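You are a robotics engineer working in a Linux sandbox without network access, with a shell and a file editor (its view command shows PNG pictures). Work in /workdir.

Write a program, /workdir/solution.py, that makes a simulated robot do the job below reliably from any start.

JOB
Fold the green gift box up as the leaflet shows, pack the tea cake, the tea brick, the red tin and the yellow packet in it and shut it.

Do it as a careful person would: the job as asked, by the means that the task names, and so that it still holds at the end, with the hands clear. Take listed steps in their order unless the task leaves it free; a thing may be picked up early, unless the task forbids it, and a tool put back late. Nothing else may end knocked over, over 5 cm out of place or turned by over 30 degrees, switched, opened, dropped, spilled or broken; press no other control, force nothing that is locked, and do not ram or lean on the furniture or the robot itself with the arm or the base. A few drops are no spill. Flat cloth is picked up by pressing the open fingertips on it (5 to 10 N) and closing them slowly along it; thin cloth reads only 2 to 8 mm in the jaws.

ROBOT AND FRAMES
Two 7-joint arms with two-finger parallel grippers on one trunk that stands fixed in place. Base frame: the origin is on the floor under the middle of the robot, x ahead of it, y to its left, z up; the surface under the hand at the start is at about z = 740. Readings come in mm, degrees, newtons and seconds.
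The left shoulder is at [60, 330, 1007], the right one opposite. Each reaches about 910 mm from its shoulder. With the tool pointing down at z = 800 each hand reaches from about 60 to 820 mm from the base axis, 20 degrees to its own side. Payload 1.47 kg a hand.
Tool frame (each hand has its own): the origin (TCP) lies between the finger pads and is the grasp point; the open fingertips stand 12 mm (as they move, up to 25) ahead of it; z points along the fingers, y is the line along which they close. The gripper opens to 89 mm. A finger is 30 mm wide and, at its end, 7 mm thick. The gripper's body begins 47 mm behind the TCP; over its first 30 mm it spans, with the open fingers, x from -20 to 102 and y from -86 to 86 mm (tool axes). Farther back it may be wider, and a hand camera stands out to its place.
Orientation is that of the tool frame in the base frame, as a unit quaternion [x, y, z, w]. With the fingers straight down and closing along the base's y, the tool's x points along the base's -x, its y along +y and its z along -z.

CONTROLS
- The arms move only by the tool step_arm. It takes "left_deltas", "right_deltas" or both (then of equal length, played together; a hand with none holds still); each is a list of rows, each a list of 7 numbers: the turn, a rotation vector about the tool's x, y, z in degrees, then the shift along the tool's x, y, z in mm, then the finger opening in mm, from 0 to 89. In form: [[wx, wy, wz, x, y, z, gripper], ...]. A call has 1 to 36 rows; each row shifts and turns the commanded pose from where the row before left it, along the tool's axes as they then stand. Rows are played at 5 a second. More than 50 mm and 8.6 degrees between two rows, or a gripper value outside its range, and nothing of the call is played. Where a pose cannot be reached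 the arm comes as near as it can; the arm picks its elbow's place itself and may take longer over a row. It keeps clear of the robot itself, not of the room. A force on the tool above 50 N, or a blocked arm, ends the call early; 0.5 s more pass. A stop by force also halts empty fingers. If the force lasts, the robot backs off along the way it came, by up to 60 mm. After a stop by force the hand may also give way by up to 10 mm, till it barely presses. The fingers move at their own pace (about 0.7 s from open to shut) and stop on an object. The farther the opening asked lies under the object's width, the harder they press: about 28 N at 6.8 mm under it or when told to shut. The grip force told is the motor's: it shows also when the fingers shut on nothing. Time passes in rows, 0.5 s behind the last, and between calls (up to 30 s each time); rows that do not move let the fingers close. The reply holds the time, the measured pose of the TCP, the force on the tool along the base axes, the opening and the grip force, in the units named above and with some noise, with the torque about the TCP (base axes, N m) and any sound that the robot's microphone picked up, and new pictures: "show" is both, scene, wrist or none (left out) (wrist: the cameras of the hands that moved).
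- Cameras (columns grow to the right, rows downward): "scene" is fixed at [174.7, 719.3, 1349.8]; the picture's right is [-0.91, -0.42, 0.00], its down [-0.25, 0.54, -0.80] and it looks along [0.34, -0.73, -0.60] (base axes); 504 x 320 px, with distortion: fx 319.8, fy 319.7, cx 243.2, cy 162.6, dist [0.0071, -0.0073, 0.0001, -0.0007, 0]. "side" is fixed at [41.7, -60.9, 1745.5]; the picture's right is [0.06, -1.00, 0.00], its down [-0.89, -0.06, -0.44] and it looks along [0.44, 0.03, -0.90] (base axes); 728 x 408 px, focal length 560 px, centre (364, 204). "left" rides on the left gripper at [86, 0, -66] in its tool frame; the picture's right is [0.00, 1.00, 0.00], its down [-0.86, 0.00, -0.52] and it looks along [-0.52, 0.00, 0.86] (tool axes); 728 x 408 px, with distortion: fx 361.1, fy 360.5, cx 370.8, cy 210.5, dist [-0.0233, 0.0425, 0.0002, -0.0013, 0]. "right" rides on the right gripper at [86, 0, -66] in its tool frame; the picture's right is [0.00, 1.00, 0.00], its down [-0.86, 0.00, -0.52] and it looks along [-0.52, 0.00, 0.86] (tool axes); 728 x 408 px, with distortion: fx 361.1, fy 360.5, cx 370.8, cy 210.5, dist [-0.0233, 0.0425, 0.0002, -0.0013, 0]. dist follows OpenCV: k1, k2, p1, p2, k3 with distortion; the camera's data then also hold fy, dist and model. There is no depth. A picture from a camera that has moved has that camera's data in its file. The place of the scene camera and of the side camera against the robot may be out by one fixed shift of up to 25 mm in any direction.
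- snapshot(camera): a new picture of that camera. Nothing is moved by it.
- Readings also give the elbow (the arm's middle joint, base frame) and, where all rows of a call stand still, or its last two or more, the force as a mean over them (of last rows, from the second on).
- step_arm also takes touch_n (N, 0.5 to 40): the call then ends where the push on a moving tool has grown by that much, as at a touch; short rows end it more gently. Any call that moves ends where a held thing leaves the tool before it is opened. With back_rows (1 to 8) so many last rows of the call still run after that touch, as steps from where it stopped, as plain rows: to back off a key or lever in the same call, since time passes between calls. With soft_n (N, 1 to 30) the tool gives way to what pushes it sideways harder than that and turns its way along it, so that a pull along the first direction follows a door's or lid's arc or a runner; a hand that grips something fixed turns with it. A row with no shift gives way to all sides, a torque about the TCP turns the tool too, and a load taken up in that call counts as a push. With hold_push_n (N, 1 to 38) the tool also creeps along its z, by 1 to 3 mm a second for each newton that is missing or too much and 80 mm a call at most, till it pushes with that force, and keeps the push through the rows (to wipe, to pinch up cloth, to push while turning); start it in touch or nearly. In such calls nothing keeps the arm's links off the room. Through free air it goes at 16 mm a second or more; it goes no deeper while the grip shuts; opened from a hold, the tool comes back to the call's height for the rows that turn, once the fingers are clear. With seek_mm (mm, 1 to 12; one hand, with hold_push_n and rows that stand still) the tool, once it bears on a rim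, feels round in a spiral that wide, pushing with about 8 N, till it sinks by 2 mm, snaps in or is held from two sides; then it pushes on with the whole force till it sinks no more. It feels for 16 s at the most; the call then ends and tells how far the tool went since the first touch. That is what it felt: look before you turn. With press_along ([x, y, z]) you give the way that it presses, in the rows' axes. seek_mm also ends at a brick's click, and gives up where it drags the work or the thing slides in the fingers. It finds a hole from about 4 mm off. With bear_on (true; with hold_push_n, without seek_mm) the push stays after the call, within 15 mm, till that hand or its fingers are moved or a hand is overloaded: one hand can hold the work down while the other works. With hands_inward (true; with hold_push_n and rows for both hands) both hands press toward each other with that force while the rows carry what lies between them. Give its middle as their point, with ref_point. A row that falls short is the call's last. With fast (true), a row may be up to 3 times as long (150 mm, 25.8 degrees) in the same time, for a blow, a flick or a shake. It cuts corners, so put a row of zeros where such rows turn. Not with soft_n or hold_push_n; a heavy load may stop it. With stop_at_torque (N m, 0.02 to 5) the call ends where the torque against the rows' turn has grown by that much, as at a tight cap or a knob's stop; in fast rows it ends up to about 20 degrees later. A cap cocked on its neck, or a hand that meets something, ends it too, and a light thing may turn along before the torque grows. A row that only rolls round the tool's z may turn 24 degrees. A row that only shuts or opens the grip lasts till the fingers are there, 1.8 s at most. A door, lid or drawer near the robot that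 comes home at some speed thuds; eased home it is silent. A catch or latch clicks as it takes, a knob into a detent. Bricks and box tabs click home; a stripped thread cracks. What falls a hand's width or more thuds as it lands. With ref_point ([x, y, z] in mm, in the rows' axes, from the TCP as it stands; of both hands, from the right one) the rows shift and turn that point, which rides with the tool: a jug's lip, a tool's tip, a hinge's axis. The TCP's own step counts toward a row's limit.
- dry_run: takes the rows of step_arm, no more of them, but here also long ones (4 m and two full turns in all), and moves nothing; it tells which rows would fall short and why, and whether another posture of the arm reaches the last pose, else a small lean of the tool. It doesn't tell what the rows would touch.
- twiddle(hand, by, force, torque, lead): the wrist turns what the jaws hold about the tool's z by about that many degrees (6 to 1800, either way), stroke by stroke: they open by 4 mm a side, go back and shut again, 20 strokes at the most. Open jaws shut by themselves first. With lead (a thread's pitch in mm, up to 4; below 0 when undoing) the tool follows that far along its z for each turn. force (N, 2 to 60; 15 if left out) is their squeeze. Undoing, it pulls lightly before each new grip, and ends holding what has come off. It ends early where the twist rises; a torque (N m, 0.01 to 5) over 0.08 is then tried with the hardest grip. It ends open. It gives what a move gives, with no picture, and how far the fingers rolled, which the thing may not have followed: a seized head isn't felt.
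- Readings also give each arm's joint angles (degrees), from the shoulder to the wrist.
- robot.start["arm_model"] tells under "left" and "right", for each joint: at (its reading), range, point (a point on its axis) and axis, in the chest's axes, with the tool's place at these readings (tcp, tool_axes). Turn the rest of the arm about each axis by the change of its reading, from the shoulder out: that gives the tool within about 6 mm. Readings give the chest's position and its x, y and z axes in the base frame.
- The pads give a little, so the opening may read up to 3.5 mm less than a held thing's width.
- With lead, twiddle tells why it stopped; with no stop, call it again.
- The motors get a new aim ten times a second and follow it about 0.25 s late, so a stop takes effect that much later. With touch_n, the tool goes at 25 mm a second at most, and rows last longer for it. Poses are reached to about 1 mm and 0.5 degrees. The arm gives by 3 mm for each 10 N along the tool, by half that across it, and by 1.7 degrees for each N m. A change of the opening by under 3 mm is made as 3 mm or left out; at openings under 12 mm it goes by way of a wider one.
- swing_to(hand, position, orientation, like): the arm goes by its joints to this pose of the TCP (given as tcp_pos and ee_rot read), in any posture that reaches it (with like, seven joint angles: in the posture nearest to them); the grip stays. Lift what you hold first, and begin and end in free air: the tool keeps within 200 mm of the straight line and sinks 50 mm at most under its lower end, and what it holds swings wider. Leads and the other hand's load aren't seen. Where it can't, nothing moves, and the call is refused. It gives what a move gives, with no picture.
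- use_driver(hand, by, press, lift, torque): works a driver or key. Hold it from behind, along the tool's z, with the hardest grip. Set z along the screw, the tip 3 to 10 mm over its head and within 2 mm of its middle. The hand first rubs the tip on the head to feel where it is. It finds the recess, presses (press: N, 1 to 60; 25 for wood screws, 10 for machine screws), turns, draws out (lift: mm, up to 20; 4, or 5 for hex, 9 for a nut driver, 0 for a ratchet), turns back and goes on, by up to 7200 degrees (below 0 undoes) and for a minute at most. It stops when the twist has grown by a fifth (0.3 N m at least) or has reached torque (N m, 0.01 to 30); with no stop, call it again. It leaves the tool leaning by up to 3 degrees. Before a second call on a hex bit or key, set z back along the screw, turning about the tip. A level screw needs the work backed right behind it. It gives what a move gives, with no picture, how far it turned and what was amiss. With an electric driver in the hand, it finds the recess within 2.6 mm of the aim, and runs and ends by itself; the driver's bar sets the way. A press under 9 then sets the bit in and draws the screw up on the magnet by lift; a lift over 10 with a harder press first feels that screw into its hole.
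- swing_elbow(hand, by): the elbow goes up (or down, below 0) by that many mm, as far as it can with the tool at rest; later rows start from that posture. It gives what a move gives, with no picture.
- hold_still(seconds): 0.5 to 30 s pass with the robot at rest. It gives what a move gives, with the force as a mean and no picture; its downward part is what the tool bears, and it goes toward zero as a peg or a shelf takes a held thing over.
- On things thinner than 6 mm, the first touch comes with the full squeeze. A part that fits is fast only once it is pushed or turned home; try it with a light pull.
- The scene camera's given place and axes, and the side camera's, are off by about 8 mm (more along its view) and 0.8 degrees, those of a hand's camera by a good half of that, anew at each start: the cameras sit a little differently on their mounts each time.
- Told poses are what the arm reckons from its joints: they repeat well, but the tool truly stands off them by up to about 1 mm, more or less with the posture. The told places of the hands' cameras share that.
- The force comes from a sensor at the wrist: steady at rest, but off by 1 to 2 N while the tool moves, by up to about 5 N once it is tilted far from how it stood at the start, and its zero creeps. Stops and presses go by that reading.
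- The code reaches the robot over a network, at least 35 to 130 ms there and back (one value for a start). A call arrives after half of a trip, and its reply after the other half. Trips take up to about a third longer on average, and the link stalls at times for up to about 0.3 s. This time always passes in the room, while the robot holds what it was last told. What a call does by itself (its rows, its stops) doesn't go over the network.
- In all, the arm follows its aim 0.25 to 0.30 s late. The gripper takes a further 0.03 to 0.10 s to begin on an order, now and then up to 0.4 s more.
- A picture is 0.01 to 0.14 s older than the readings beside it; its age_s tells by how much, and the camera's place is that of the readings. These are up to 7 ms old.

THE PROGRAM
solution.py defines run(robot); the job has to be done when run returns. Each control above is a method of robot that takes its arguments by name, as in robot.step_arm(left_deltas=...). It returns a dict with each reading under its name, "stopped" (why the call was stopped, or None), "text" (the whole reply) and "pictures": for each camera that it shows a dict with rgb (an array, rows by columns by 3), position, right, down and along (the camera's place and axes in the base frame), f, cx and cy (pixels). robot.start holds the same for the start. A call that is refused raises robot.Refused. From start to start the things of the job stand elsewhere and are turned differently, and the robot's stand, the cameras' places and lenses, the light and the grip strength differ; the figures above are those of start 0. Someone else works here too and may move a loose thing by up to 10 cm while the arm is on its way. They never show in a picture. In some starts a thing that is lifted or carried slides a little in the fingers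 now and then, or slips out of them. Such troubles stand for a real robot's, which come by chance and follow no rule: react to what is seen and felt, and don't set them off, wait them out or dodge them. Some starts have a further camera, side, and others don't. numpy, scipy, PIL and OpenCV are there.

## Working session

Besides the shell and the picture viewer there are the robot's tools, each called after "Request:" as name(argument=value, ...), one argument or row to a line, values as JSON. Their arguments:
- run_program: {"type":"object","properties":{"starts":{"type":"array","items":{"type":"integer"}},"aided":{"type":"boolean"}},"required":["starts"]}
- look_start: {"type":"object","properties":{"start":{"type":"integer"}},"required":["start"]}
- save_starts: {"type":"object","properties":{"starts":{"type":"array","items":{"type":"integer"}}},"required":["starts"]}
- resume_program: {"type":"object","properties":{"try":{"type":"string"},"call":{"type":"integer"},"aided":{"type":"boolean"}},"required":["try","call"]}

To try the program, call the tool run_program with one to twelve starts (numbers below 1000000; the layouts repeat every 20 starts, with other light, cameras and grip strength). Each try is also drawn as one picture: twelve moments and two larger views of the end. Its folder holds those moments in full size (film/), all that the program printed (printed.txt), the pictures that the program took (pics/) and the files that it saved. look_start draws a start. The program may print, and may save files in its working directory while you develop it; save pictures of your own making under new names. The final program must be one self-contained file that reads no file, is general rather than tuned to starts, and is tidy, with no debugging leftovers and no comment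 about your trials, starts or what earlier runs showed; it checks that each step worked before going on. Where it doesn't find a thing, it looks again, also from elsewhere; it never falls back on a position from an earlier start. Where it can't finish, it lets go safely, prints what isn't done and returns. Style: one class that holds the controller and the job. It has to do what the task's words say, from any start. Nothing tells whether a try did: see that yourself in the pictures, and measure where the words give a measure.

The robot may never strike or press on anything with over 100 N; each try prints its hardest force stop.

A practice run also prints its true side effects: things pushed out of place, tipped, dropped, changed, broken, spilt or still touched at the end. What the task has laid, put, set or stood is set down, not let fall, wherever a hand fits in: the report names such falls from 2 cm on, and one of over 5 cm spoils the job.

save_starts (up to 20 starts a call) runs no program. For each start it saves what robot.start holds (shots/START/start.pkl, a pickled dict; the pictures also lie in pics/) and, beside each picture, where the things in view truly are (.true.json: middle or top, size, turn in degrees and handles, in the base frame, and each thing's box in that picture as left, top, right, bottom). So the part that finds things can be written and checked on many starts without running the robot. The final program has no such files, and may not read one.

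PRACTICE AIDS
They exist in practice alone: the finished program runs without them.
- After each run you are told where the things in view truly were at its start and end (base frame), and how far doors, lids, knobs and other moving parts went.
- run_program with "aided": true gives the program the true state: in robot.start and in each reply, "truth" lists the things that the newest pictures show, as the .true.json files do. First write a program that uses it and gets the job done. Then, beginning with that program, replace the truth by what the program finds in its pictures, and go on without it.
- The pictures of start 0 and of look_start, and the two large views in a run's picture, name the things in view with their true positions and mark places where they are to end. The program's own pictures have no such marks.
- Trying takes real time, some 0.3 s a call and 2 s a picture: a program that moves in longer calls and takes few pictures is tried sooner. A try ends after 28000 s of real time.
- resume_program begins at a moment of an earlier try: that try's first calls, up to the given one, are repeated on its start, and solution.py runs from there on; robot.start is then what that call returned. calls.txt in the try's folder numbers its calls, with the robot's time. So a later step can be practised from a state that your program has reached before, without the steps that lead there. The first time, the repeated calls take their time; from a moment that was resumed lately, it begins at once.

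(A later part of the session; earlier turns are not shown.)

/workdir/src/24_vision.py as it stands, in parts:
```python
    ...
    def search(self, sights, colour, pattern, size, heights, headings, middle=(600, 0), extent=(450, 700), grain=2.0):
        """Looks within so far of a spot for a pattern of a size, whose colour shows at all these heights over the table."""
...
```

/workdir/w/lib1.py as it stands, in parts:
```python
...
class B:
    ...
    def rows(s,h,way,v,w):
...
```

```bash
cd /workdir; cat src/28_hold.py src/40_pack.py; cat w/lg.sh
```

```text
    # ---- holding and sliding the box

    @staticmethod
    def pressing(spot, away, lean, lift=0.0, gap=60):
        """Open fingertips on the card at a spot, or so high over it, with the hand leaning one way."""
        return Pose(spot + (15 * sind(lean) + lift) * Z, aim(-cosd(lean) * Z - sind(lean) * away, away), gap)

    def press(self, hand, down, force):
        """Sets a hovering hand on the card and pushes with a force (box frame), as far as the arm brings it up."""
        self.move(hand, [down._replace(tip=down.tip + 8 * Z)], step=25)
        force = force * min(1, (MOST_GIVE - 3) / np.linalg.norm(self.give(hand, force)))
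        self.move(hand, [down._replace(tip=down.tip + lift) for lift in (3 * Z, self.give(hand, force))], step=4)
        if self.state["stopped"] or self.force(hand)[2] < -0.4 * force[2]:
            self.rep('no press', [hand], []) #D
            raise Failure("the box is not under the hand as it should be")
        lacking = force + self.force(hand)
        if np.linalg.norm(lacking) > 4:
            self.push_more(hand, lacking)
        self.rep('press', [hand], []) #D

    def push_more(self, hand, force):
        """Adds a force to the push of a hand."""
        at = self.pose(hand, aimed=False).tip
        beyond = self.pose(hand).tip - at + self.give(hand, force)
        self.move(hand, [self.pose(hand)._replace(tip=at + beyond * min(1, MOST_GIVE / np.linalg.norm(beyond)))], step=2)

    def hold_down(self, choices, force):
        """One hand presses the card to the table while the other goes to its work; gives that hand and its way's label.

        A choice holds a spot to press on, the way that the hand may lean, its opening and the other hand's ways.
        """
        (holder, worker), (down, label) = self.best_pair([
            ([(self.pressing(spot, away, lean, 0, gap), [self.pressing(spot, away, lean, lift, gap) for lift in (70, 0)])
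              for lean in (15, 30, 0)], ways) for spot, away, gap, ways in choices], force)
        return self.take_places(holder, worker, down, force), label

    def take_places(self, holder, worker, down, force):
        """Follows two plans: one hand goes to press on the box, then the other, which is given, to its work."""
        self.holder = holder.hand
        self.confirm(self.travel(holder))
        self.press(holder.hand, down, force)
        self.confirm(self.travel(worker, alone=False))
        return worker.hand

    def let_go(self, hand, wider=4):
        now = self.pose(hand, aimed=False)
        now = now._replace(gap=min(max(now.gap, self.width(hand)) + wider, 89))
        self.move(hand, [now] * (1 + wider // 4) + [now._replace(tip=now.tip + 70 * Z)], step=25)

    def slid(self, points, slide, share=1.0):
        """Where points of the box come to (base frame) when it is slid by x and y and turned about its middle."""
        middle = self.to_base([0, 68, 0])
        return (self.to_base(points) - middle) @ turn(Z, share * slide[2]).T + middle + share * np.array([*slide[:2], 0])

    def best_slide(self):
        """The least slide that brings every flap within easy reach and clear of the leaflet, with the box on the table."""
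        edges = np.array([flap.crease + flap.length * flap.out for flap in (*SIDES, *WINGS, TUCK, INNER)]
                         + [(x, y, 0) for x in (-125, 125) for y in (-115, 115)])
        body = np.array([(x, y, 0) for x in (-85, 85) for y in (-85, 240)])
        shoulders = np.array([self.chain[hand]["points"][0, :2] for hand in HANDS])

        def cost(slide):
            points = self.slid(edges, slide)
            reach = np.linalg.norm(points[:, None, :2] - shoulders, axis=2).min(axis=1)
            faults = [reach.max() - 665, 300 - reach.min(), 235 - points[:, 0].min(), 55 - self.from_leaflet(points).min(),
                      3 * (abs(wrap(self.yaw + slide[2], 180)) - 28), 2 * (self.table_edge + 15 - self.slid(body, slide)[:, 0].min())]
            # The arms get in each other's way at the wings of a lid that points away from the robot.
            askew = max(np.degrees(np.arcsin(-sind(self.yaw + slide[2]))) - 10, 0)
            effort = np.hypot(*slide[:2]) + 4 * abs(slide[2]) + (240 if max(self.folds.values()) > 60 else 120) * any(slide)
            return 10 * np.maximum(faults, 0).sum() + 8 * askew + effort

        return min(product(range(-210, 100, 15), range(-60, 61, 30), range(-30, 31, 5)), key=cost) if self.slides < 7 else (0, 0, 0)

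    def slide_box(self, slide):
        """Slides the blank under both hands."""
        toward = turn(Z, -self.yaw) @ -X

        def way(y, lean):
            down = self.pressing(np.array([0, y, CARD]) + 25 * toward, toward, lean)
            return [down._replace(tip=down.tip + 70 * Z)] + [
                Pose(self.to_box(self.slid(down.tip, slide, share)), turn(Z, share * slide[2]) @ down.axes, down.gap) for share in np.linspace(0, 1, 5)]

        # The farther apart the hands are, the less they slip in turning it.
        spots = [(front, back) for front in (-105, -20)[self.folds["front"] > 10:] for back in (255, 205)]
        plans, ways = self.best_pair([[[(way(y, lean),) * 2 for lean in (0, 12, 24)] for y in pair] for pair in spots])
        self.slides += 1
        for plan, way in zip(plans, ways):
            self.confirm(self.travel(plan, alone=plan is plans[0]))
            self.press(plan.hand, way[1], -12 * Z)
        self.move_both({plan.hand: [pose._replace(tip=pose.tip + self.give(plan.hand, 5 * unit(way[-1].tip - way[1].tip + 1e-3 * Z) - 12 * Z))
                                    for pose in way[2:]] for plan, way in zip(plans, ways)}, step=8, swing=2)
        self.rep('slid', HANDS, []) #D
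        for hand in HANDS:
            self.let_go(hand)
        origin = self.slid(np.zeros(3), slide)
        self.expect({"x": origin[0], "y": origin[1], "yaw": self.yaw + slide[2]})

    def leeway(self, spots, slide):
        """How far teas at these spots would be out of the way of the sliding blank, and of the fingers at its flaps."""
        swept = np.vstack([self.slid(self.corners, slide, share) for share in np.linspace(0, 1, 8)])
        fingers = self.slid(np.array([flap.crease + (flap.length + 14) * flap.out + along * np.cross(flap.out, Z)
                                      for flap in (*SIDES, *WINGS, TUCK, INNER) for along in (-25, 0, 25)]), slide)
        return np.minimum(cdist(spots, swept[:, :2]).min(axis=1) - 42, cdist(spots, fingers[:, :2]).min(axis=1) - 52)

    def in_the_way(self, slide):
        return [tea for tea in TEAS if tea.name in self.teas and not self.set_down.get(tea.name)
                and self.leeway([self.teas[tea.name].spot], slide)[0] < 0]

    def has_room(self):
        slide = self.best_slide()
        return not any(slide) and not self.in_the_way(slide)

    def make_room(self):
        """Sets teas aside that lie in the way, and slides the blank to where it can be folded."""
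        slide = self.best_slide()
        log("slide", slide) #D
        for tea in self.in_the_way(slide):
            spots = self.teas[tea.name].spot + np.array(list(product(range(-200, 201, 10), repeat=2)))
            others = [seen.spot for name, seen in self.teas.items() if name != tea.name] + [self.box_middle()]
            spare = np.min([self.leeway(spots, slide) - 34, cdist(spots, others).min(axis=1) - 105, spots[:, 0] - self.table_edge - 70,
                            560 - np.abs(spots[:, 1]), self.from_leaflet(np.c_[spots, np.full(len(spots), self.table)]) - 110], axis=0)
            aside = spots[np.argmin(cdist(spots, [self.teas[tea.name].spot])[:, 0] - 10 * np.minimum(spare, 0))]
            self.carry(tea, self.to_box([*aside, self.table]), self.corners[:, 2].max() + 25, [None])
        if any(slide):
            self.slide_box(slide)

    # ---- packing

    def grasps(self, tea):
        """Upright hand poses at a tea's foot that leave the fingers room; they take it by its width if they can."""
        seen = self.teas[tea.name]
        others = self.to_box(np.reshape([[*other.spot, 0] for name, other in self.teas.items() if name != tea.name], (-1, 3)))
        raised = self.corners[self.corners[:, 2] > 2 * CARD]
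        foot = self.to_box([*seen.spot, self.table])
        foot[2] = CARD * self.on_card(seen.spot)
        found = []
        for roll in range(0, 180, 90 if tea.symmetry else 45):
            pose = Pose(foot, aim(-Z, turn(Z, seen.heading + roll - self.yaw) @ X), (tea.length if roll else tea.width) + SPARE_GAP)
            fingers = [(foot + pose.axes @ [x, side * (pose.gap / 2 + 4), 0])[:2] for side in (1, -1) for x in (-12, 0, 12)]
            room = min(cdist(fingers, others[:, :2]).min(initial=99) - 28, cdist(fingers, raised[:, :2]).min(initial=99), 18)
            found.append((room - pose.gap / 4, pose))
        most = max(merit for merit, _ in found)
        return [pose for merit, pose in found if merit == most]

    def carrying_way(self, grasp, spot, height, facing, lean):
        """Way points over a tea, down at it, up with it, over a spot and down there; the hand may lean toward the robot."""
        tilt = turn(Y, lean * np.sign((turn(Z, self.yaw) @ grasp.axes)[0, 0]))
        taken, put = grasp.axes @ tilt, (grasp.axes if facing is None else aim(-Z, facing)) @ tilt
        grip = grasp.gap - SPARE_GAP - SQUEEZE
        here, there = (foot + (3.5 + 15 * sind(lean)) * Z for foot in (grasp.tip, spot))
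        return [Pose(here + 75 * Z, taken, grasp.gap), Pose(here, taken, grasp.gap), Pose(here + (height - grasp.tip[2]) * Z, taken, grip),
                Pose(there + (height - spot[2]) * Z, put, grip), Pose(there, put, grip)]

    def holds(self, hand):
        return abs(self.width(hand) - self.gap[hand] - SQUEEZE + 1) < 3.2

    def hover_over(self, tea, spot, height, facings):
        """Brings a hand over a tea and takes a closer look; gives the hand and the way points to carry the tea by."""
        for _ in range(4):
            before = self.teas[tea.name] = self.teas.get(tea.name) or self.find_tea(tea)
            plan, (_, down, up, over, placed) = self.best_plan([(lean / 2, self.carrying_way(grasp, spot, height, facing, lean))
                                                                for lean, grasp, facing in product((0, 20), self.grasps(tea), facings)])
            hand = self.travel(plan)
            seen = self.spotted(tea, [self.sight(hand)], before.spot, (90, 90), 1)
            if not seen:
                del self.teas[tea.name]
                self.failed.append(plan)
                continue
            self.teas[tea.name] = seen
            shift = turn(Z, -self.yaw) @ [*(seen.spot - before.spot), 0]
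            spin = wrap(seen.heading - before.heading, tea.symmetry) if tea.symmetry else 0
            if np.linalg.norm(shift) < 15 and abs(spin) < 15:
                return hand, [Pose(pose.tip + shift, turn(Z, spin) @ pose.axes, pose.gap) for pose in (down, up)] + [over, placed]
        raise Failure(f"the {tea.name} is never where it was seen")

    def pick_up(self, hand, tea, down, grip):
        self.move(hand, [down._replace(tip=down.tip + 28 * Z)] * 2)
        if not self.move(hand, [down], step=5, touch_n=6):
            raise Failure(f"the fingers met something at the {tea.name}")
        self.move(hand, [down._replace(gap=gap) for gap in [grip + SQUEEZE + 8] * 3 + [grip] * 3])
        self.rep('grip', [hand], []) #D
        if not self.holds(hand):
            self.shift(hand, 0, gap=down.gap)
            raise Failure(f"the {tea.name} is not between the fingers")

    def bring(self, hand, tea, way, **options):
        """Moves a held tea; tells whether it got to the end of the way."""
        arrived = self.move(hand, way, carrying=True, **options)
        if not self.holds(hand):
            raise Failure(f"the {tea.name} slipped out")
        return arrived

    def lower(self, hand, tea, placed):
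        """Lowers a held tea till it stands; tells whether that is about as low as it should be."""
        if self.bring(hand, tea, [placed._replace(tip=placed.tip + 8 * Z)], step=5, touch_n=6):
            self.bring(hand, tea, [placed._replace(tip=placed.tip - 4 * Z)], step=1.5, touch_n=4)
        self.rep('down', [hand], []) #D
        return self.pose(hand, aimed=False).tip[2] < placed.tip[2] + 14

    def carry(self, tea, spot, height, facings):
        """Takes a tea at a height to a spot (box frame) and sets it down, facing one of some ways or (None) as it was.

        If something is in its way, the tea goes back to where it came from.
        """
        hand, (down, up, over, placed) = self.hover_over(tea, spot, height, facings)
        self.pick_up(hand, tea, down, up.gap)
        seen = self.teas.pop(tea.name)
        delivered = self.bring(hand, tea, [up, over, over], step=28) and self.lower(hand, tea, placed)
        if not delivered:
            self.bring(hand, tea, [self.pose(hand)._replace(tip=np.array([*self.pose(hand).tip[:2], over.tip[2]])), up], step=28)
            placed = down._replace(gap=up.gap)
            self.lower(hand, tea, placed)
        self.shift(hand, 0, gap=up.gap + SQUEEZE + 8)
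        self.shift(hand, 70 * Z, step=25)
        spin = Rotation.from_matrix(placed.axes @ down.axes.T).as_rotvec(degrees=True)[2]
        self.teas[tea.name] = Match(seen.score, self.to_base(placed.tip)[:2], seen.heading + spin)
        if not delivered:
            raise Failure(f"something is in the way of the {tea.name}")

    def pack(self, tea):
        self.set_down[tea.name] = False
        self.carry(tea, np.array([*tea.place, CARD]), WALL + 12, (Y, -Y))
        self.set_down[tea.name] = True

    def packed(self, tea):
        """Whether a tea was set down in the box and shows at its place there."""
        seen = self.set_down.get(tea.name) and self.spotted(tea, self.sights, self.origin, (85, 85), 1.5)
        if seen:
            self.teas[tea.name] = seen
        return bool(seen) and np.linalg.norm(self.to_box([*seen.spot, 0])[:2] - tea.place) < 14
#!/bin/sh
# usage: lg.sh run from to
sed -n "/$2/,/$3/p" /workdir/runs/$1*/printed.txt | grep -v "^  hover mis 0.00" | sed -E 's/ box ([-0-9]+ [-0-9]+) 74[0-9] / @\1 /; s/ front=90\/[0-9]+ top=87\/[0-9]+ inner=93\/[0-9]+//; s/ rs=90\/[0-9]+ ls=90\/[0-9]+ rfe=90\/[0-9]+ lfe=90\/[0-9]+//; s/  +/ /g; s/; the commanded pose is now the measured one//' | cut -c1-190
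```

```bash
cd /workdir; for s in 124 128; do echo "#### $s"; awk '/== raise the right wing/{f=1} /== raise the left wing/{f=0} f' runs/077_start$s/printed.txt | grep -E "==|pair|laden|Trouble|first|hold" | cut -c1-220; done
```

```text
#### 124
== raise the right wing t=641 cpu=102
pair 3 ('left', 21, 22, 46, 3, 1, 0)
  first r [ 74.4 242.5  33.7] F[ 0.5 -0.  -0.1] g50.5 rw=0 box 540 -3 742 -163 0
   laden [ 0.2 -0.1  0. ] [ 0.1 -0.3 -0.1]
  first r [ 66.9 242.5  33.8] F[0.1 0.1 0.1] g51.1 rw=0 box 540 -3 742 -162 0
   laden [ 0.  -0.2  0.1] [ 0.4 -0.2  0.1]
  first r [ 60.8 243.2  33.6] F[ 0.3 -0.3  0. ] g50.5 rw=0 box 539 -3 742 -161 0
   laden [ 0.3 -0.2  0. ] [ 0.1 -0.3  0.1]
Trouble while trying to raise the right wing: the right wing slips off the finger.
== raise the right wing t=750 cpu=117
pair 3 ('left', 22, 22, 25, 3, 0, 0)
  first r [ 75.3 243.4  32.6] F[-0.1 -0.1 -0.2] g52.1 rw=7 box 539 -4 742 -159 0
   laden [-0.2 -0.  -0.4] [-0.1 -0.1 -0.1]
  first r [ 70.8 245.7  30.3] F[ 5.3  2.2 -0.3] g51.5 rw=48 box 537 -5 742 -157 0
   laden [ 5.4  2.1 -0.3] [-0.1 -0.1  0. ]
#### 128
== raise the right wing t=607 cpu=103
pair 4 ('left', 22, 22, 26, 3, 0, 0)
  first r [ 74.7 242.8  33.7] F[-0.1 -0.2  0.2] g50.8 rw=0 box 515 -13 742 -162 0
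   laden [-0.  -0.1  0.1] [-0.2  0.1  0.1]
  first r [ 69.8 242.7  34. ] F[ 0.3 -0.2  0.6] g50.4 rw=0 box 515 -12 742 -162 0
   laden [-0.1  0.1  0.4] [-0.3 -0.   0.3]
  first r [ 64.9 242.5  33.3] F[ 0.1 -0.2  0.2] g50.8 rw=0 box 514 -13 742 -160 0
   laden [-0.1 -0.2  0.1] [-0.3  0.1  0. ]
Trouble while trying to raise the right wing: the right wing slips off the finger.
== raise the right wing t=711 cpu=116
pair 2 ('left', 19, 22, 46, 3, 1, 0)
  first r [ 75.7 243.8  33. ] F[ 0.2 -0.4  0.1] g51.3 rw=1 box 513 -13 742 -159 0
   laden [ 0.1 -0.4 -0.1] [ 0.1 -0.  -0.2]
  first r [ 69.7 242.8  33.8] F[ 0.5 -0.5  0.1] g50.8 rw=1 box 512 -13 742 -158 0
   laden [ 0.3 -0.4  0.1] [-0.1 -0.3 -0.2]
  first r [ 64.8 241.9  33.8] F[ 0.1 -0.3  0.1] g50.8 rw=0 box 511 -14 742 -157 0
   laden [ 0.1 -0.3  0.2] [-0.2  0.1 -0.2]
Trouble while trying to raise the right wing: the right wing slips off the finger.
== raise the right wing t=811 cpu=126
pair -2 ('left', 16, 18, 26, 3, 0, 0)
  first r [ 74.6 240.7  33.4] F[ 0.2 -0.1  0.1] g50.8 rw=1 box 510 -15 742 -156 0
   laden [ 0.1 -0.1  0.1] [-0.1  0.  -0.2]
  first r [ 70.3 241.5  34. ] F[ 0.1 -0.2  0.2] g50.4 rw=2 box 510 -15 742 -155 0
   laden [ 0.2 -0.1  0. ] [-0.1 -0.1  0.2]
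  first r [ 66.2 240.6  33.5] F[ 0.1 -0.2  0. ] g50.4 rw=8 box 509 -16 742 -154 0
   laden [ 0.1 -0.1  0.2] [ 0.  -0.2  0.3]
Trouble while trying to raise the right wing: the right wing slips off the finger.
== raise the right wing t=912 cpu=139
pair -2 ('left', 16, 18, 46, 3, 1, 0)
  first r [ 76.2 243.   31. ] F[5.3 2.7 0.1] g52.0 rw=52 box 508 -16 742 -153 0
   laden [ 5.4  2.6 -0.2] [-0.2  0.3  0. ]
```

```bash
cd /workdir; cat src/20_arm.py
```

```text
class GiftBoxJob:
    """The controller of both arms and the job."""

    def __init__(self, robot):
        self.robot = robot
        self.state = robot.start
        self.table = 740.0
        self.origin, self.yaw = np.zeros(2), 0.0
        self.folds = {name: 0.0 for name in PANELS if name != "floor"}
        self.locked, self.turned, self.clicks, self.alarms, self.slides = {}, set(), 0, 0, 0
        self.leaflet, self.table_edge = None, 0.0
        self.teas, self.set_down, self.sights = {}, {}, []
        self.tints, self.mounts = {}, {hand: np.zeros(6) for hand in HANDS}
        self.chain = {hand: self.read_chain(hand) for hand in HANDS}
        self.gap = {hand: float(np.clip(self.state[hand + "_gripper_width"], 0, 89)) for hand in HANDS}
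        self.aimed = {hand: self.measured(hand) for hand in HANDS}
        self.flipped = {hand: False for hand in HANDS}
        self.zero = {hand: np.zeros(3) for hand in HANDS}
        self.corners = np.zeros((1, 3))
        self.followed, self.failed, self.barred, self.holder = [], [], [], None

    # ---- readings and frames

    def measured(self, hand):
        return (np.array(self.state[hand + "_tcp_pos"], float),
                Rotation.from_quat(self.state[hand + "_ee_rot"]).as_matrix())

    def joints(self, hand):
        return np.array(self.state[hand + "_joint angles"], float)

    def width(self, hand):
        return self.state[hand + "_gripper_width"]

    def force(self, hand):
        """The force on the tool along the box's axes."""
        return turn(Z, -self.yaw) @ (np.array(self.state[hand + "_ft_force"]) - self.zero[hand])

    def to_base(self, points):
        return np.asarray(points, float) @ turn(Z, self.yaw).T + [*self.origin, self.table]

    def to_box(self, points):
        return (np.asarray(points, float) - [*self.origin, self.table]) @ turn(Z, self.yaw)

    def tcp_of(self, pose, flipped):
        axes = turn(Z, self.yaw) @ pose.axes * ([-1, -1, 1] if flipped else 1)
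        return self.to_base(pose.tip) - axes[:, 2] * tip_lead(pose.gap), axes, pose.gap

    def pose(self, hand, aimed=True):
        """The commanded or the measured pose of a hand in the box frame."""
        tcp, axes = self.aimed[hand] if aimed else self.measured(hand)
        tip = self.to_box(tcp + axes[:, 2] * tip_lead(self.gap[hand]))
        return Pose(tip, turn(Z, -self.yaw) @ axes * ([-1, -1, 1] if self.flipped[hand] else 1), self.gap[hand])

    # ---- arm model

    def read_chain(self, hand):
        model = self.state["arm_model"][hand] if "arm_model" in self.state else ARM[hand]
        chest, place = np.array(self.state["chest axes"]).T, np.array(self.state["chest position"])
        axes = np.array([unit(chest @ axis) for axis in model["axis"]])
        return {"at": np.array(model["at"]), "range": np.array(model["range"]), "axes": axes,
                "cross": np.array([np.cross(np.eye(3), axis) for axis in axes]),
                "points": np.array(model["point"]) @ chest.T + place,
                "tcp": chest @ model["tcp"] + place, "tool": chest @ np.array(model["tool_axes"]).T}

    def forward(self, hand, joints):
        """For rows of joint angles: the TCP, the tool's axes and each joint's point and axis."""
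        chain, count = self.chain[hand], len(joints)
        turned, shift = np.tile(np.eye(3), (count, 1, 1)), np.zeros((count, 3))
        angles = np.radians(joints - chain["at"])[:, :, None, None]
        steps = np.eye(3) + np.sin(angles) * chain["cross"] + (1 - np.cos(angles)) * (chain["cross"] @ chain["cross"])
        points, axes = np.empty((count, 7, 3)), np.empty((count, 7, 3))
        for i in range(7):
            points[:, i], axes[:, i] = turned @ chain["points"][i] + shift, turned @ chain["axes"][i]
            turned = turned @ steps[:, i]
            shift = points[:, i] - turned @ chain["points"][i]
        return turned @ chain["tcp"] + shift, turned @ chain["tool"], points, axes

    def solve(self, hand, joints, tcp, axes, rounds=3):
        """Moves rows of joint angles the shortest way to a pose, as the robot does; also gives what is left over."""
        for _ in range(rounds):
            at, tool, points, hinges = self.forward(hand, joints)
            error = np.hstack([(tcp - at) / 300, Rotation.from_matrix(axes @ tool.transpose(0, 2, 1)).as_rotvec()])
            jacobian = np.concatenate([np.cross(hinges, at[:, None] - points) / 300, hinges], axis=2)
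            step = jacobian @ np.linalg.solve(jacobian.transpose(0, 2, 1) @ jacobian + 1e-4 * np.eye(6), error[..., None])
            step = np.degrees(step[..., 0])
            joints = joints + step / np.maximum(1, np.abs(step).max(axis=1, keepdims=True) / 20)
        return joints, 300 * np.abs(error).max(axis=1)

    def follow(self, hand, joints, track):
        """The joint angles along a track (steps, candidates, 7) and each candidate's room to its limits in degrees."""
        trail, room = [joints], np.full(len(joints), 90.0)
        low, high = self.chain[hand]["range"].T
        for tcp, axes, _ in track:
            joints, miss = self.solve(hand, joints, tcp, axes)
            room = np.min([room, (joints - low).min(axis=1), (high - joints).min(axis=1), joints[:, 3] - 25,
                           45 - np.abs(joints - trail[-1]).max(axis=1), np.where(miss < 3, 90, -miss)], axis=0)
            trail.append(joints)
        return np.array(trail[1:]), room

    def give(self, hand, force, joints=None):
        """How far beyond a thing the hand has to aim to push it with this force (box frame)."""
        tcp, _, points, hinges = self.forward(hand, (self.joints(hand) if joints is None else joints)[None])
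        levers = np.cross(hinges[0, :4], tcp[0] - points[0, :4]) @ turn(Z, self.yaw)
        return (0.21 * np.eye(3) + 1.08e-6 * levers.T @ levers) @ force

    def spheres(self, hand, joints, gap):
        """Balls that cover the hand and the arm, for rows of joint angles: their middles and radii."""
        tcp, tool, points, _ = self.forward(hand, joints)
        balls = np.array(HAND_BALLS + [ball for side in (-1, 1) for ball in (
            (0, side * (gap / 2 + 3), 5, 17), (0, side * (gap / 2 + 8), -22, 18), (0, side * (40 + gap / 3), -46 - gap / 5, 17))])
        on_hand = tcp[:, None] + balls[:, :3] @ tool.transpose(0, 2, 1)
        share = np.linspace(0, 1, 7)[:, None]
        forearm = points[:, None, 5] + share * (points[:, None, 3] - points[:, None, 5])
        upper = points[:, None, 3] + share[1:6] * (points[:, None, 1] - points[:, None, 3])
        return np.concatenate([on_hand, forearm, upper], axis=1), np.r_[balls[:, 3], 56, 60, [66] * 10]

    def clearance(self, hand, joints, gap, working=None):
        """For rows of joint angles: the least distance to the leaflet and the trunk, and of the hand's body to the table, the box and the teas.

        From the row on at which the hand is working, panels that stand high don't count, for it moves them.
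        """
        middles, radii = self.spheres(hand, joints, gap)
        body, bulk = middles[:, radii > 20], radii[radii > 20] - 10
        things = np.vstack([self.to_base(self.corners), *([*seen.spot, self.table + 28] for seen in self.teas.values())])
        from_things = np.linalg.norm(body[:, :8, None] - things, axis=3) - bulk[:8, None]
        from_things[working or len(joints):, :, things[:, 2] > self.table + WALL + 12] = np.inf
        return min((self.from_leaflet(middles) - radii).min(), (np.linalg.norm(middles[..., :2], axis=2) - radii).min() - TRUNK_RADIUS,
                   (body[..., 2] - self.table - bulk).min(), from_things.min())

    def apart(self, hand, joints, gap, other_joints=None, other_gap=None):
        """The least distance between the arms over rows of joint angles; the other arm stays put if none are given."""
        other = OTHER[hand]
        if other_joints is None:
            other_joints, other_gap = self.joints(other)[None], self.gap[other]
        (ours, radii), (theirs, their_radii) = self.spheres(hand, joints, gap), self.spheres(other, other_joints, other_gap)
        return (np.linalg.norm(ours[:, :, None] - theirs[:, None], axis=3) - radii[:, None] - their_radii).min()

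    def from_leaflet(self, points):
        """Distance of points (base frame) from the leaflet and its stand."""
        if self.leaflet is None:
            return np.full(points.shape[:-1], 1e3)
        local = (points - [*self.leaflet.spot, self.table]) @ turn(Z, self.leaflet.heading)
        outside = np.stack([local[..., 2] * sind(LEAFLET_LEAN) - local[..., 0] * cosd(LEAFLET_LEAN),
                            np.abs(local[..., 1]) - LEAFLET_WIDTH / 2, local[..., 2] - LEAFLET_HEIGHT], axis=-1)
        return np.linalg.norm(np.maximum(outside, 0), axis=-1) + np.minimum(outside.max(axis=-1), 0)

    # ---- motion

    @staticmethod
    def row_count(start, goal, step, swing):
        angle = np.degrees(Rotation.from_matrix(start[1].T @ goal[1]).magnitude())
        return int(max(np.linalg.norm(goal[0] - start[0]) / step, angle / swing)) + 1

    @staticmethod
    def between(start, goal, count):
        spin = Rotation.from_matrix(start[1].T @ goal[1]).as_rotvec()
        return [(start[0] + share * (goal[0] - start[0]), start[1] @ Rotation.from_rotvec(share * spin).as_matrix(), goal[2])
                for share in np.arange(1, count + 1) / count]

    def track(self, start, goals, step=45.0, swing=8.0):
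        """Cuts straight moves between TCP poses into rows of at most so many mm and degrees."""
        return [row for a, b in zip([start, *goals], goals) for row in self.between(a, b, self.row_count(a, b, step, swing))]

    def present(self, hand):
        return (*self.aimed[hand], self.gap[hand])

    def play(self, tracks, carrying=False, **options):
        """Plays equally long tracks of TCP poses for one hand or both; tells whether they ran to their end."""
        first, slips = 0, 0
        while first < max(map(len, tracks.values())):
            deltas = {}
            for hand, track in tracks.items():
                rows = deltas[hand + "_deltas"] = []
                for goal in track[first:first + 36]:
                    last = self.aimed[hand]
                    spin = Rotation.from_matrix(last[1].T @ goal[1]).as_rotvec(degrees=True)
                    shift = last[1].T @ (goal[0] - last[0])
                    spin, shift = spin / max(1, np.linalg.norm(spin) / 8.5), shift / max(1, np.linalg.norm(shift) / 49)
                    self.aimed[hand] = last[0] + last[1] @ shift, last[1] @ Rotation.from_rotvec(spin, degrees=True).as_matrix()
                    self.gap[hand] = float(np.clip(goal[2], 0, 89))
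                    rows.append([*map(float, spin), *map(float, shift), self.gap[hand]])
            self.state = self.robot.step_arm(**deltas, **options)
            self.clicks += sum(line.count("click") for line in self.state["text"].splitlines() if line.startswith("heard"))
            stop = self.state["stopped"] or ""
            if not stop and "out of reach" not in self.state["text"]:
                first += 36
                continue
            pushes = {hand: [self.present(hand)] * 2 for hand in HANDS
                      if hand not in tracks and np.linalg.norm(self.aimed[hand][0] - self.measured(hand)[0]) > 3}
            self.aimed.update({hand: self.measured(hand) for hand in (HANDS if stop else tracks)})
            if "touch_n" not in options and "left the tool" not in stop: log("CUT", [l[-110:] for l in self.state["text"].split("\n") if "out of reach" in l], self.state["stopped"]) #D
            if ("limit" in stop or "blocked" in stop) and not carrying:
                raise Failure("a hand met too much resistance")
            # Card that a finger merely lets go of counts as a lost thing too, which is no reason to stop.
            row = re.search(r"row (\d+)", stop)
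            if carrying or "left the tool" not in stop or slips > 5:
                return False
            # A stop ends the other hand's push, too.
            if pushes:
                self.play(pushes, carrying=True)
            first, slips = first + (max(int(row[1]) - 1, 0) if row else len(rows) - 1), slips + 1
        return True

    def move_both(self, ways, step=45.0, swing=8.0, **options):
        """Moves hands together through their way points in the box frame; tells whether they got to the last."""
        goals = {hand: [self.present(hand)] + [self.tcp_of(pose, self.flipped[hand]) for pose in way] for hand, way in ways.items()}
        counts = np.max([[self.row_count(a, b, step, swing) for a, b in zip(poses, poses[1:])] for poses in goals.values()], axis=0)
        return self.play({hand: [row for a, b, count in zip(poses, poses[1:], counts) for row in self.between(a, b, count)]
                          for hand, poses in goals.items()}, **options)

    def move(self, hand, way, **options):
        return self.move_both({hand: way}, **options)

    def shift(self, hand, by, gap=None, **options):
        now = self.pose(hand)
        return self.move(hand, [Pose(now.tip + by, now.axes, now.gap if gap is None else gap)], **options)

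    def rest(self, hand, rows=2):
        self.move(hand, [self.pose(hand)] * rows)

    # ---- getting from place to place

    def headroom(self):
        """The height at which the TCP passes over everything but the leaflet."""
        return self.table + max(150, self.corners[:, 2].max() + 60)

    def raised(self, pose):
        return (np.array([*pose[0][:2], max(pose[0][2], self.headroom())]), *pose[1:])

    def postures(self, hand, tcp, axes):
        """Joint angles that reach a pose, with the elbow from upright to well out."""
        reach = tcp - self.chain[hand]["points"][0]
        bearing = np.degrees(np.arctan2(reach[1], reach[0])) * (1 if hand == "right" else -1)
        seeds = np.array([[bearing + out, lift, -out, 120, wrist, 60, 0]
                          for out, lift, wrist in ((0, 5, 0), (65, -20, -20), (75, -50, -50))], float)
        _, tool, _, hinges = self.forward(hand, seeds)
        seeds[:, 6] = np.degrees(np.arctan2((np.cross(tool[:, :, 0], axes[:, 0]) * hinges[:, 6]).sum(axis=1), tool[:, :, 0] @ axes[:, 0]))
        joints, miss = self.solve(hand, seeds, tcp, axes, 20)
        joints[:, 6] = wrap(joints[:, 6])
        return joints[miss < 3]

    def plans(self, hand, way, flips=(False, True)):
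        """The postures in which an arm can work through way points, best first; those that just failed count less."""
        found, gap = [], max(pose.gap for pose in way)
        for flipped in flips:
            goals = [self.tcp_of(pose, flipped) for pose in way]
            goals.insert(0, self.raised(goals[0]))
            seeds = self.postures(hand, *goals[0][:2])
            if len(seeds):
                trails, room = self.follow(hand, seeds, self.track(goals[0], goals))
                marks = np.cumsum([self.row_count(a, b, 45, 8) for a, b in zip([goals[0], *goals], goals)]) - 1
                for i, joints in enumerate(seeds):
                    merit = min(room[i], self.clearance(hand, trails[:, i], gap, marks[:3][-1] + 1), 25) - np.abs(joints - self.joints(hand)).max() / 80
                    failures, bars = (sum(plan.hand == hand and np.abs(plan.trail[1, :6] - trails[marks[1], i, :6]).max() < 6 for plan in plans)
                                      for plans in (self.failed, self.barred))
                    merit = max(merit - 4 * min(failures, 2) - 25 * bars, min(merit, 0))
                    found.append(Plan(merit, hand, flipped, way[0], gap, trails[marks, i]))
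        return sorted(found, key=lambda plan: -plan.merit)

    def best_plan(self, ways, hands=HANDS, flips=(False, True)):
        """The best plan for any of these hands and ways, and its way; each way comes with a handicap, the least first."""
        found = []
        for handicap, way in ways:
            if any(entry[0] > 24 - handicap for entry in found):
                break
            found += [(plan.merit - handicap, plan, way) for hand in hands for plan in self.plans(hand, way, flips)[:1]]
        merit, plan, way = max(found, key=lambda entry: entry[0], default=(0, None, None))
        if plan is None or plan.merit < -6:
            raise Failure("no arm reaches the place for the next step")
        log("plan", plan.hand, "%.0f" % plan.merit, plan.flipped, round(plan.merit - merit)) if merit < 18 else 0 #D
        return plan, way

    def best_pair(self, choices, push=0 * Z):
        """The best plans for both hands to work together, and their ways.

        A choice holds ways for one hand, which then has to push so, and ways for the other, each under a label.
        Earlier ones are preferred.
        """
        found = []
        for (rank, (first_ways, second_ways)), hand in product(enumerate(choices), HANDS):
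            if any(entry[0] > 22 - 3 * rank for entry in found):
                break
            firsts, seconds = ([(plan, index, label) for index, (label, way) in enumerate(ways) for plan in self.plans(arm, way)[:4]
                                if plan.merit > -10] for arm, ways in ((hand, first_ways), (OTHER[hand], second_ways)))
            for (first, i, first_label), (second, j, second_label) in product(firsts, seconds):
                trail = first.trail if len(first.trail) == len(second.trail) else first.trail[-1:]
                apart = self.apart(hand, trail, first.gap, second.trail, second.gap)
                merit = min(first.merit, second.merit, apart - 5) + (first.merit + second.merit + min(apart, 80)) / 20
                strain = max(np.linalg.norm(self.give(hand, push, first.trail[-1])) - MOST_GIVE + 3, 0)
                if merit - strain > -10:
                    found.append((merit - strain - i - j - 3 * rank, (first, second), (first_label, second_label), (round(apart), rank, i, j)))
        merit, plans, labels, info = max(found, key=lambda entry: entry[0], default=(-99, None, None, 0))
        log("pair %.0f" % merit, plans and (plans[0].hand, round(plans[0].merit), round(plans[1].merit), *info)) #D
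        if not found:
            raise Failure("the arms don't reach the places for the next step together")
        return plans, labels

    @staticmethod
    def resting(roll, outward=0):
        """Joint angles that hold a hand high up at its own side."""
        return np.array([-10 - outward, -20, 0, 130, 0, 70, roll], float)

    def room_along(self, hand, stops, gap):
        """The least distance to anything while an arm swings through these postures."""
        trail = np.vstack([np.linspace(a, b, 14) for a, b in zip([self.joints(hand), *stops], stops)])[2:-1]
        middles, radii = self.spheres(hand, trail, gap)
        above = (middles[:, :, 2] - radii).min() - (self.headroom() - 85)
        return min(self.clearance(hand, trail, gap), self.apart(hand, trail, gap) - 10, above)

    def rise(self, hand):
        if self.aimed[hand][0][2] < self.headroom() - 5:
            self.play({hand: self.track(self.present(hand), [self.raised(self.present(hand))])})

    def routes(self, hand, goal):
        """Postures to swing through on the way to one, the route with most room first."""
        before, after = self.resting(self.joints(hand)[6]), self.resting(goal[6])
        higher = [self.solve(hand, joints[None], at[0] + 110 * Z, axes[0], 8)[0][0] for joints in (self.joints(hand), goal)
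                  for at, axes, _, _ in [self.forward(hand, joints[None])]]
        routes = [[], higher[1:], higher, [before], [after], [before, after], [after, higher[1]], [higher[0], before, after, higher[1]]]
        return sorted(routes, key=lambda stops: 2 * len(stops) - min(self.room_along(hand, stops + [goal], self.gap[hand]), 25))

    def travel(self, plan, alone=True):
        """Goes over the top to where a plan begins; a hand that works alone sends the other out of its way."""
        hand, goal = plan.hand, plan.trail[0]
        self.followed.append(plan)
        self.rise(hand)
        direct = np.vstack([np.linspace(self.joints(hand), goal, 10)[3:], plan.trail])
        if alone and self.apart(hand, direct, max(plan.gap, self.gap[hand])) < 30:
            self.park(OTHER[hand], plan)
        above = self.raised(self.tcp_of(plan.start, plan.flipped))
        for attempt in range(4):
            if all(self.swing(hand, stop) for stop in self.routes(hand, goal)[attempt]) and self.swing(hand, goal, above):
                break
        else:
            self.barred.append(plan)
            raise Failure(f"the {hand} arm finds no way to its place")
        self.flipped[hand] = plan.flipped
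        if not self.move(hand, [plan.start] * 4):
            raise Failure(f"the {hand} hand was stopped on its way")
        log("arrived", hand, self.measured(hand)[0] - self.aimed[hand][0]) if np.linalg.norm(self.measured(hand)[0] - self.aimed[hand][0]) > 2.5 else 0 #D
        log("posture", hand, self.joints(hand) - plan.trail[1]) if np.abs(self.joints(hand) - plan.trail[1]).max() > 15 else 0 #D
        self.zero[hand], self.aimed[hand] = np.array(self.state[hand + "_ft_force"]), self.measured(hand)
        return hand

    def swing(self, hand, joints, target=None):
        """Takes an arm by its joints to a posture, or to the nearest one with the TCP at a target; tells whether it got there."""
        tcp, axes = target[:2] if target else (part[0] for part in self.forward(hand, joints[None])[:2])
        if np.abs(joints - self.joints(hand)).max() < 3:
            return True
        try:
            self.state = self.robot.swing_to(hand=hand, position=tcp.tolist(), like=joints.tolist(),
                                             orientation=Rotation.from_matrix(axes).as_quat().tolist())
        except self.robot.Refused as refusal:
            log("swing refused", hand, str(refusal)[:150], self.joints(hand), joints) #D
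            return False
        self.aimed[hand] = self.measured(hand)
        if self.state["stopped"] or np.linalg.norm(self.aimed[hand][0] - tcp) > 15: log("swing stopped", hand, self.state["stopped"], self.joints(hand), joints) #D
        if self.state["stopped"]:
            self.aimed[OTHER[hand]] = self.measured(OTHER[hand])
            raise Failure(f"the {hand} arm was stopped on its way")
        return np.linalg.norm(self.aimed[hand][0] - tcp) < 15

    def park(self, hand, plan=None):
        """Takes a hand out of the way to its own side, farther out if the other hand's plan needs it."""
        self.rise(hand)
        for outward in (0, 20, 40):
            joints = self.resting(self.joints(hand)[6], outward)
            if plan is None or self.apart(hand, joints[None], self.gap[hand], plan.trail, plan.gap) > 40:
                break
        self.swing(hand, joints)
```

```bash
cd /workdir; w/lg.sh 077_start128 "== raise the right wing t=607" "== raise the right wing t=811"
```

```text
== raise the right wing t=607 cpu=103
pair 4 ('left', 22, 22, 26, 3, 0, 0)
 press l [ -5. 175.8 3.2] F[-4.7 -2.2 28.2] g85.6 @515 -13 -163 0
 edge r [ 96.9 242.9 2.4] F[6.1 0.5 5.6] g48.1 @515 -13 -163 0
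 preload r [ 96.3 242.9 2.2] F[11.4 1.2 1.4] g49.2 @515 -13 -163 0
 preload r [ 95.3 243.5 2. ] F[13.4 1.5 3. ] g49.7 @515 -13 -163 0
 preload r [ 95.1 243.5 1.8] F[14.8 1.4 3.8] g49.9 @515 -13 -163 0
 first r [ 74.7 242.8 33.7] F[-0.1 -0.2 0.2] g50.8 rw=0 @515 -13 -162 0
 laden [-0. -0.1 0.1] [-0.2 0.1 0.1]
 edge r [ 93.8 243.1 2.7] F[1.3 0.4 2.6] g47.1 @515 -13 -162 0
 edge r [ 93.1 243.2 2.4] F[ 5.4 -0.7 5.4] g48.3 @515 -13 -162 0
 preload r [ 92.2 243.2 2. ] F[10.9 0.8 1.7] g49.2 @515 -13 -162 0
 preload r [ 91.6 243.2 1.8] F[15. 0.7 3.8] g50.4 @515 -13 -162 0
 preload r [ 91.3 243.2 1.7] F[16.6 0.8 4.9] g50.8 @515 -13 -162 0
 first r [ 69.8 242.7 34. ] F[ 0.3 -0.2 0.6] g50.4 rw=0 @515 -12 -162 0
 laden [-0.1 0.1 0.4] [-0.3 -0. 0.3]
 edge r [ 90.8 243.6 2.7] F[1.7 0.5 2.9] g46.7 @515 -12 -162 0
 edge r [ 89.7 243.5 2.5] F[ 6.9 -0.1 6.3] g48.3 @515 -12 -162 0
 preload r [ 88.9 243.2 2.3] F[11. 0.5 1.8] g48.8 @515 -12 -162 0
 preload r [ 88.2 243.4 1.9] F[15. 1.1 3.8] g49.9 @515 -12 -162 0
 preload r [ 87.9 243.6 1.6] F[17.7 0.9 5.2] g50.8 @515 -13 -162 0
 first r [ 64.9 242.5 33.3] F[ 0.1 -0.2 0.2] g50.8 rw=0 @514 -13 -160 0
 laden [-0.1 -0.2 0.1] [-0.3 0.1 0. ]
Trouble while trying to raise the right wing: the right wing slips off the finger.
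 look mis 0.002 vs truth 0.6 -0.7 -0.3 vs last -1.9 -1.0 2.9 rbe=89/89 lbe=93/93 rw=2/0
== raise the right wing t=711 cpu=116
pair 2 ('left', 19, 22, 46, 3, 1, 0)
 press l [ -5.8 176.3 6.9] F[-5.4 1.2 26.4] g86.0 @513 -13 -160 0
 edge r [ 96.5 243. 2.5] F[ 6.1 -0.8 5.5] g48.8 @513 -13 -160 0
 preload r [ 95.6 243.1 2.1] F[12.3 -0.1 2.3] g49.9 @513 -13 -160 0
 preload r [ 95.2 243.4 2. ] F[13.9 -0.1 3.7] g50.4 @513 -13 -160 0
 preload r [ 95.1 243.4 2. ] F[14.8 0.1 3.8] g50.4 @513 -13 -160 0
 first r [ 75.7 243.8 33. ] F[ 0.2 -0.4 0.1] g51.3 rw=1 @513 -13 -159 0
 laden [ 0.1 -0.4 -0.1] [ 0.1 -0. -0.2]
 edge r [ 93. 243.2 2.8] F[2.1 0.2 3.1] g47.6 @513 -13 -159 0
 edge r [ 92.2 243. 2.4] F[ 7.3 -0.4 7.4] g49.2 @513 -13 -159 0
 preload r [ 91. 242.9 1.9] F[12. -0. 2.4] g49.9 @513 -13 -159 0
 preload r [ 90.9 243. 1.7] F[14.8 -0.4 3.9] g50.8 @513 -13 -159 0
 preload r [ 90.7 243.1 1.5] F[16.8 -0.4 4.6] g51.3 @513 -13 -159 0
 first r [ 69.7 242.8 33.8] F[ 0.5 -0.5 0.1] g50.8 rw=1 @512 -13 -158 0
 laden [ 0.3 -0.4 0.1] [-0.1 -0.3 -0.2]
 edge r [ 90.1 242.4 2.6] F[ 3.1 -0.3 5.9] g47.6 @512 -13 -158 0
 edge r [ 88.3 242.7 2.2] F[ 7.1 -0.1 6.1] g48.3 @512 -13 -158 0
 preload r [ 87.4 242.5 2.1] F[12.3 0.3 2. ] g49.2 @512 -13 -158 0
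 preload r [ 86.9 242.5 1.8] F[16.3 0.8 3.7] g50.4 @512 -13 -158 0
 preload r [ 86.6 242.5 1.6] F[18.7 1. 5.6] g51.3 @512 -13 -158 0
 first r [ 64.8 241.9 33.8] F[ 0.1 -0.3 0.1] g50.8 rw=0 @511 -14 -157 0
 laden [ 0.1 -0.3 0.2] [-0.2 0.1 -0.2]
Trouble while trying to raise the right wing: the right wing slips off the finger.
 look mis 0.002 vs truth -0.3 -0.5 0.3 vs last -3.0 -1.8 3.6 rbe=89/89 lbe=92/93 rw=2/0
== raise the right wing t=811 cpu=126
```

```bash
cd /workdir; cat > w/pry.py <<'E'
import sys,glob,re,numpy as np,collections
st=collections.defaultdict(lambda:[0,0])
for run in sys.argv[1:]:
  for f in sorted(glob.glob('/workdir/runs/%s_*/printed.txt'%run)):
    L=open(f).read().split('\n'); goal=None; rows=[]
    for i,l in enumerate(L):
        if l.startswith('=='): goal=l[3:].split(' t=')[0]; cur=None
        elif l.startswith('pair') and goal and goal.startswith('raise'):
            m=re.findall(r"-?\d+",l); cur=dict(goal=goal[10:],hand=l.split("'")[1][0],m=list(map(int,m)),res='',yaw=None,press=None); rows.append(cur)
        elif l.startswith('  press') and goal.startswith('raise') and cur:
            cur['press']=re.search(r'F\[(.*?)\]',l)[1]; cur['yaw']=l.split(' box ')[-1] if ' box ' in l else ''
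        elif 'laden' in l and goal.startswith('raise') and cur:
            a,b=[np.array(x.split(),float) for x in re.findall(r'\[(.*?)\]',l)]
            cur['res']+='+' if np.linalg.norm(a-b)>1.2 else '-'
    for r in rows:
        k=(r['goal'].split()[-1],r['m'][4]); st[k][0]+=r['res'].count('+'); st[k][1]+=len(r['res'])
        if '-' in r['res'] or r['m'][4]>=3: print(f.split('/')[3],r['goal'],r['hand'],r['m'],r['res'],r['press'],r['yaw'])
for k in sorted(st): print(k,st[k])
E
python3 w/pry.py 077; python3 w/pry.py 076
```

```text
077_start120 right wing r [26, 23, 24, 42, 0, 1, 0] -+ -5.5  3.3 36.  447 84 742 172 0
077_start124 right wing l [3, 21, 22, 46, 3, 1, 0] --- -4.5 -0.1 27.  539 -4 742 -165 0
077_start124 right wing l [3, 22, 22, 25, 3, 0, 0] -+ -3.9 -1.6 28.4 539 -4 742 -160 0
077_start128 right wing l [4, 22, 22, 26, 3, 0, 0] --- -4.7 -2.2 28.2 515 -13 742 -163 0
077_start128 right wing l [2, 19, 22, 46, 3, 1, 0] --- -5.4  1.2 26.4 513 -13 742 -160 0
077_start128 right wing l [-2, 16, 18, 26, 3, 0, 0] --- -6.2  1.  25.8 511 -15 742 -157 0
077_start128 right wing l [-2, 16, 18, 46, 3, 1, 0] + -5.5  1.2 27.3 508 -17 741 -154 0
077_start128 left wing l [-6, 21, 11, 46, 4, 1, 0] --+  6.   1.5 28.9 509 -17 742 -153 0
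077_start131 left wing l [10, 22, 22, 46, 4, 1, 0] +  6.   2.8 31.6 545 18 742 -172 0
077_start132 right wing l [6, 22, 22, 46, 3, 1, 0] -+ -4.  -1.6 29.5 508 -14 742 -166 0
077_start135 right wing l [5, 22, 22, 25, 3, 0, 0] -+ -2.3 -3.  29.7 531 21 742 -172 0
077_start136 right wing l [6, 21, 22, 46, 3, 1, 0] -+ -6.   0.3 28.  521 33 742 -166 0
('side', 0) [13, 13]
('tuck', 0) [12, 12]
('wing', 0) [5, 6]
('wing', 1) [5, 5]
('wing', 2) [6, 6]
('wing', 3) [5, 21]
('wing', 4) [2, 4]
076_start102 left wing r [14, 22, 22, 47, 2, 1, 0] -+  4.9 -1.4 33.  431 -13 742 -20 0
076_start104 right wing l [11, 22, 22, 47, 1, 1, 0] -+ -4.5 -0.4 28.2 513 -5 742 -156 0
076_start106 right wing l [16, 22, 19, 47, 1, 1, 0] -+ -6.6  0.4 34.1 417 37 742 -163 0
076_start109 right side r [12, 22, 18, 46, 2, 1, 0] -+ -5.   0.1 35.2 487 138 741 172 0
076_start111 right wing l [12, 22, 22, 31, 1, 0, 0] --+ -2.6 -3.7 30.3 538 19 742 -170 0
076_start112 right wing l [12, 22, 22, 31, 1, 0, 0] --+ -4.5 -2.2 29.5 488 -15 742 -162 0
076_start115 right wing l [13, 22, 22, 31, 1, 0, 0] --- -3.7 -2.2 30.1 535 25 742 -171 0
076_start115 right wing l [11, 21, 22, 47, 1, 1, 0] --- -3.6 -2.8 29.2 533 23 742 -167 0
076_start115 right wing l [7, 18, 18, 31, 1, 0, 0] --- -4.7 -3.1 29.4 532 21 742 -164 0
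076_start116 right wing l [13, 22, 22, 47, 1, 1, 0] -+ -5.4 -0.4 28.8 506 29 742 -158 0
('side', 0) [10, 10]
('side', 1) [4, 4]
('side', 2) [2, 3]
('tuck', 0) [12, 12]
('wing', 0) [8, 8]
('wing', 1) [8, 24]
('wing', 2) [7, 8]
```

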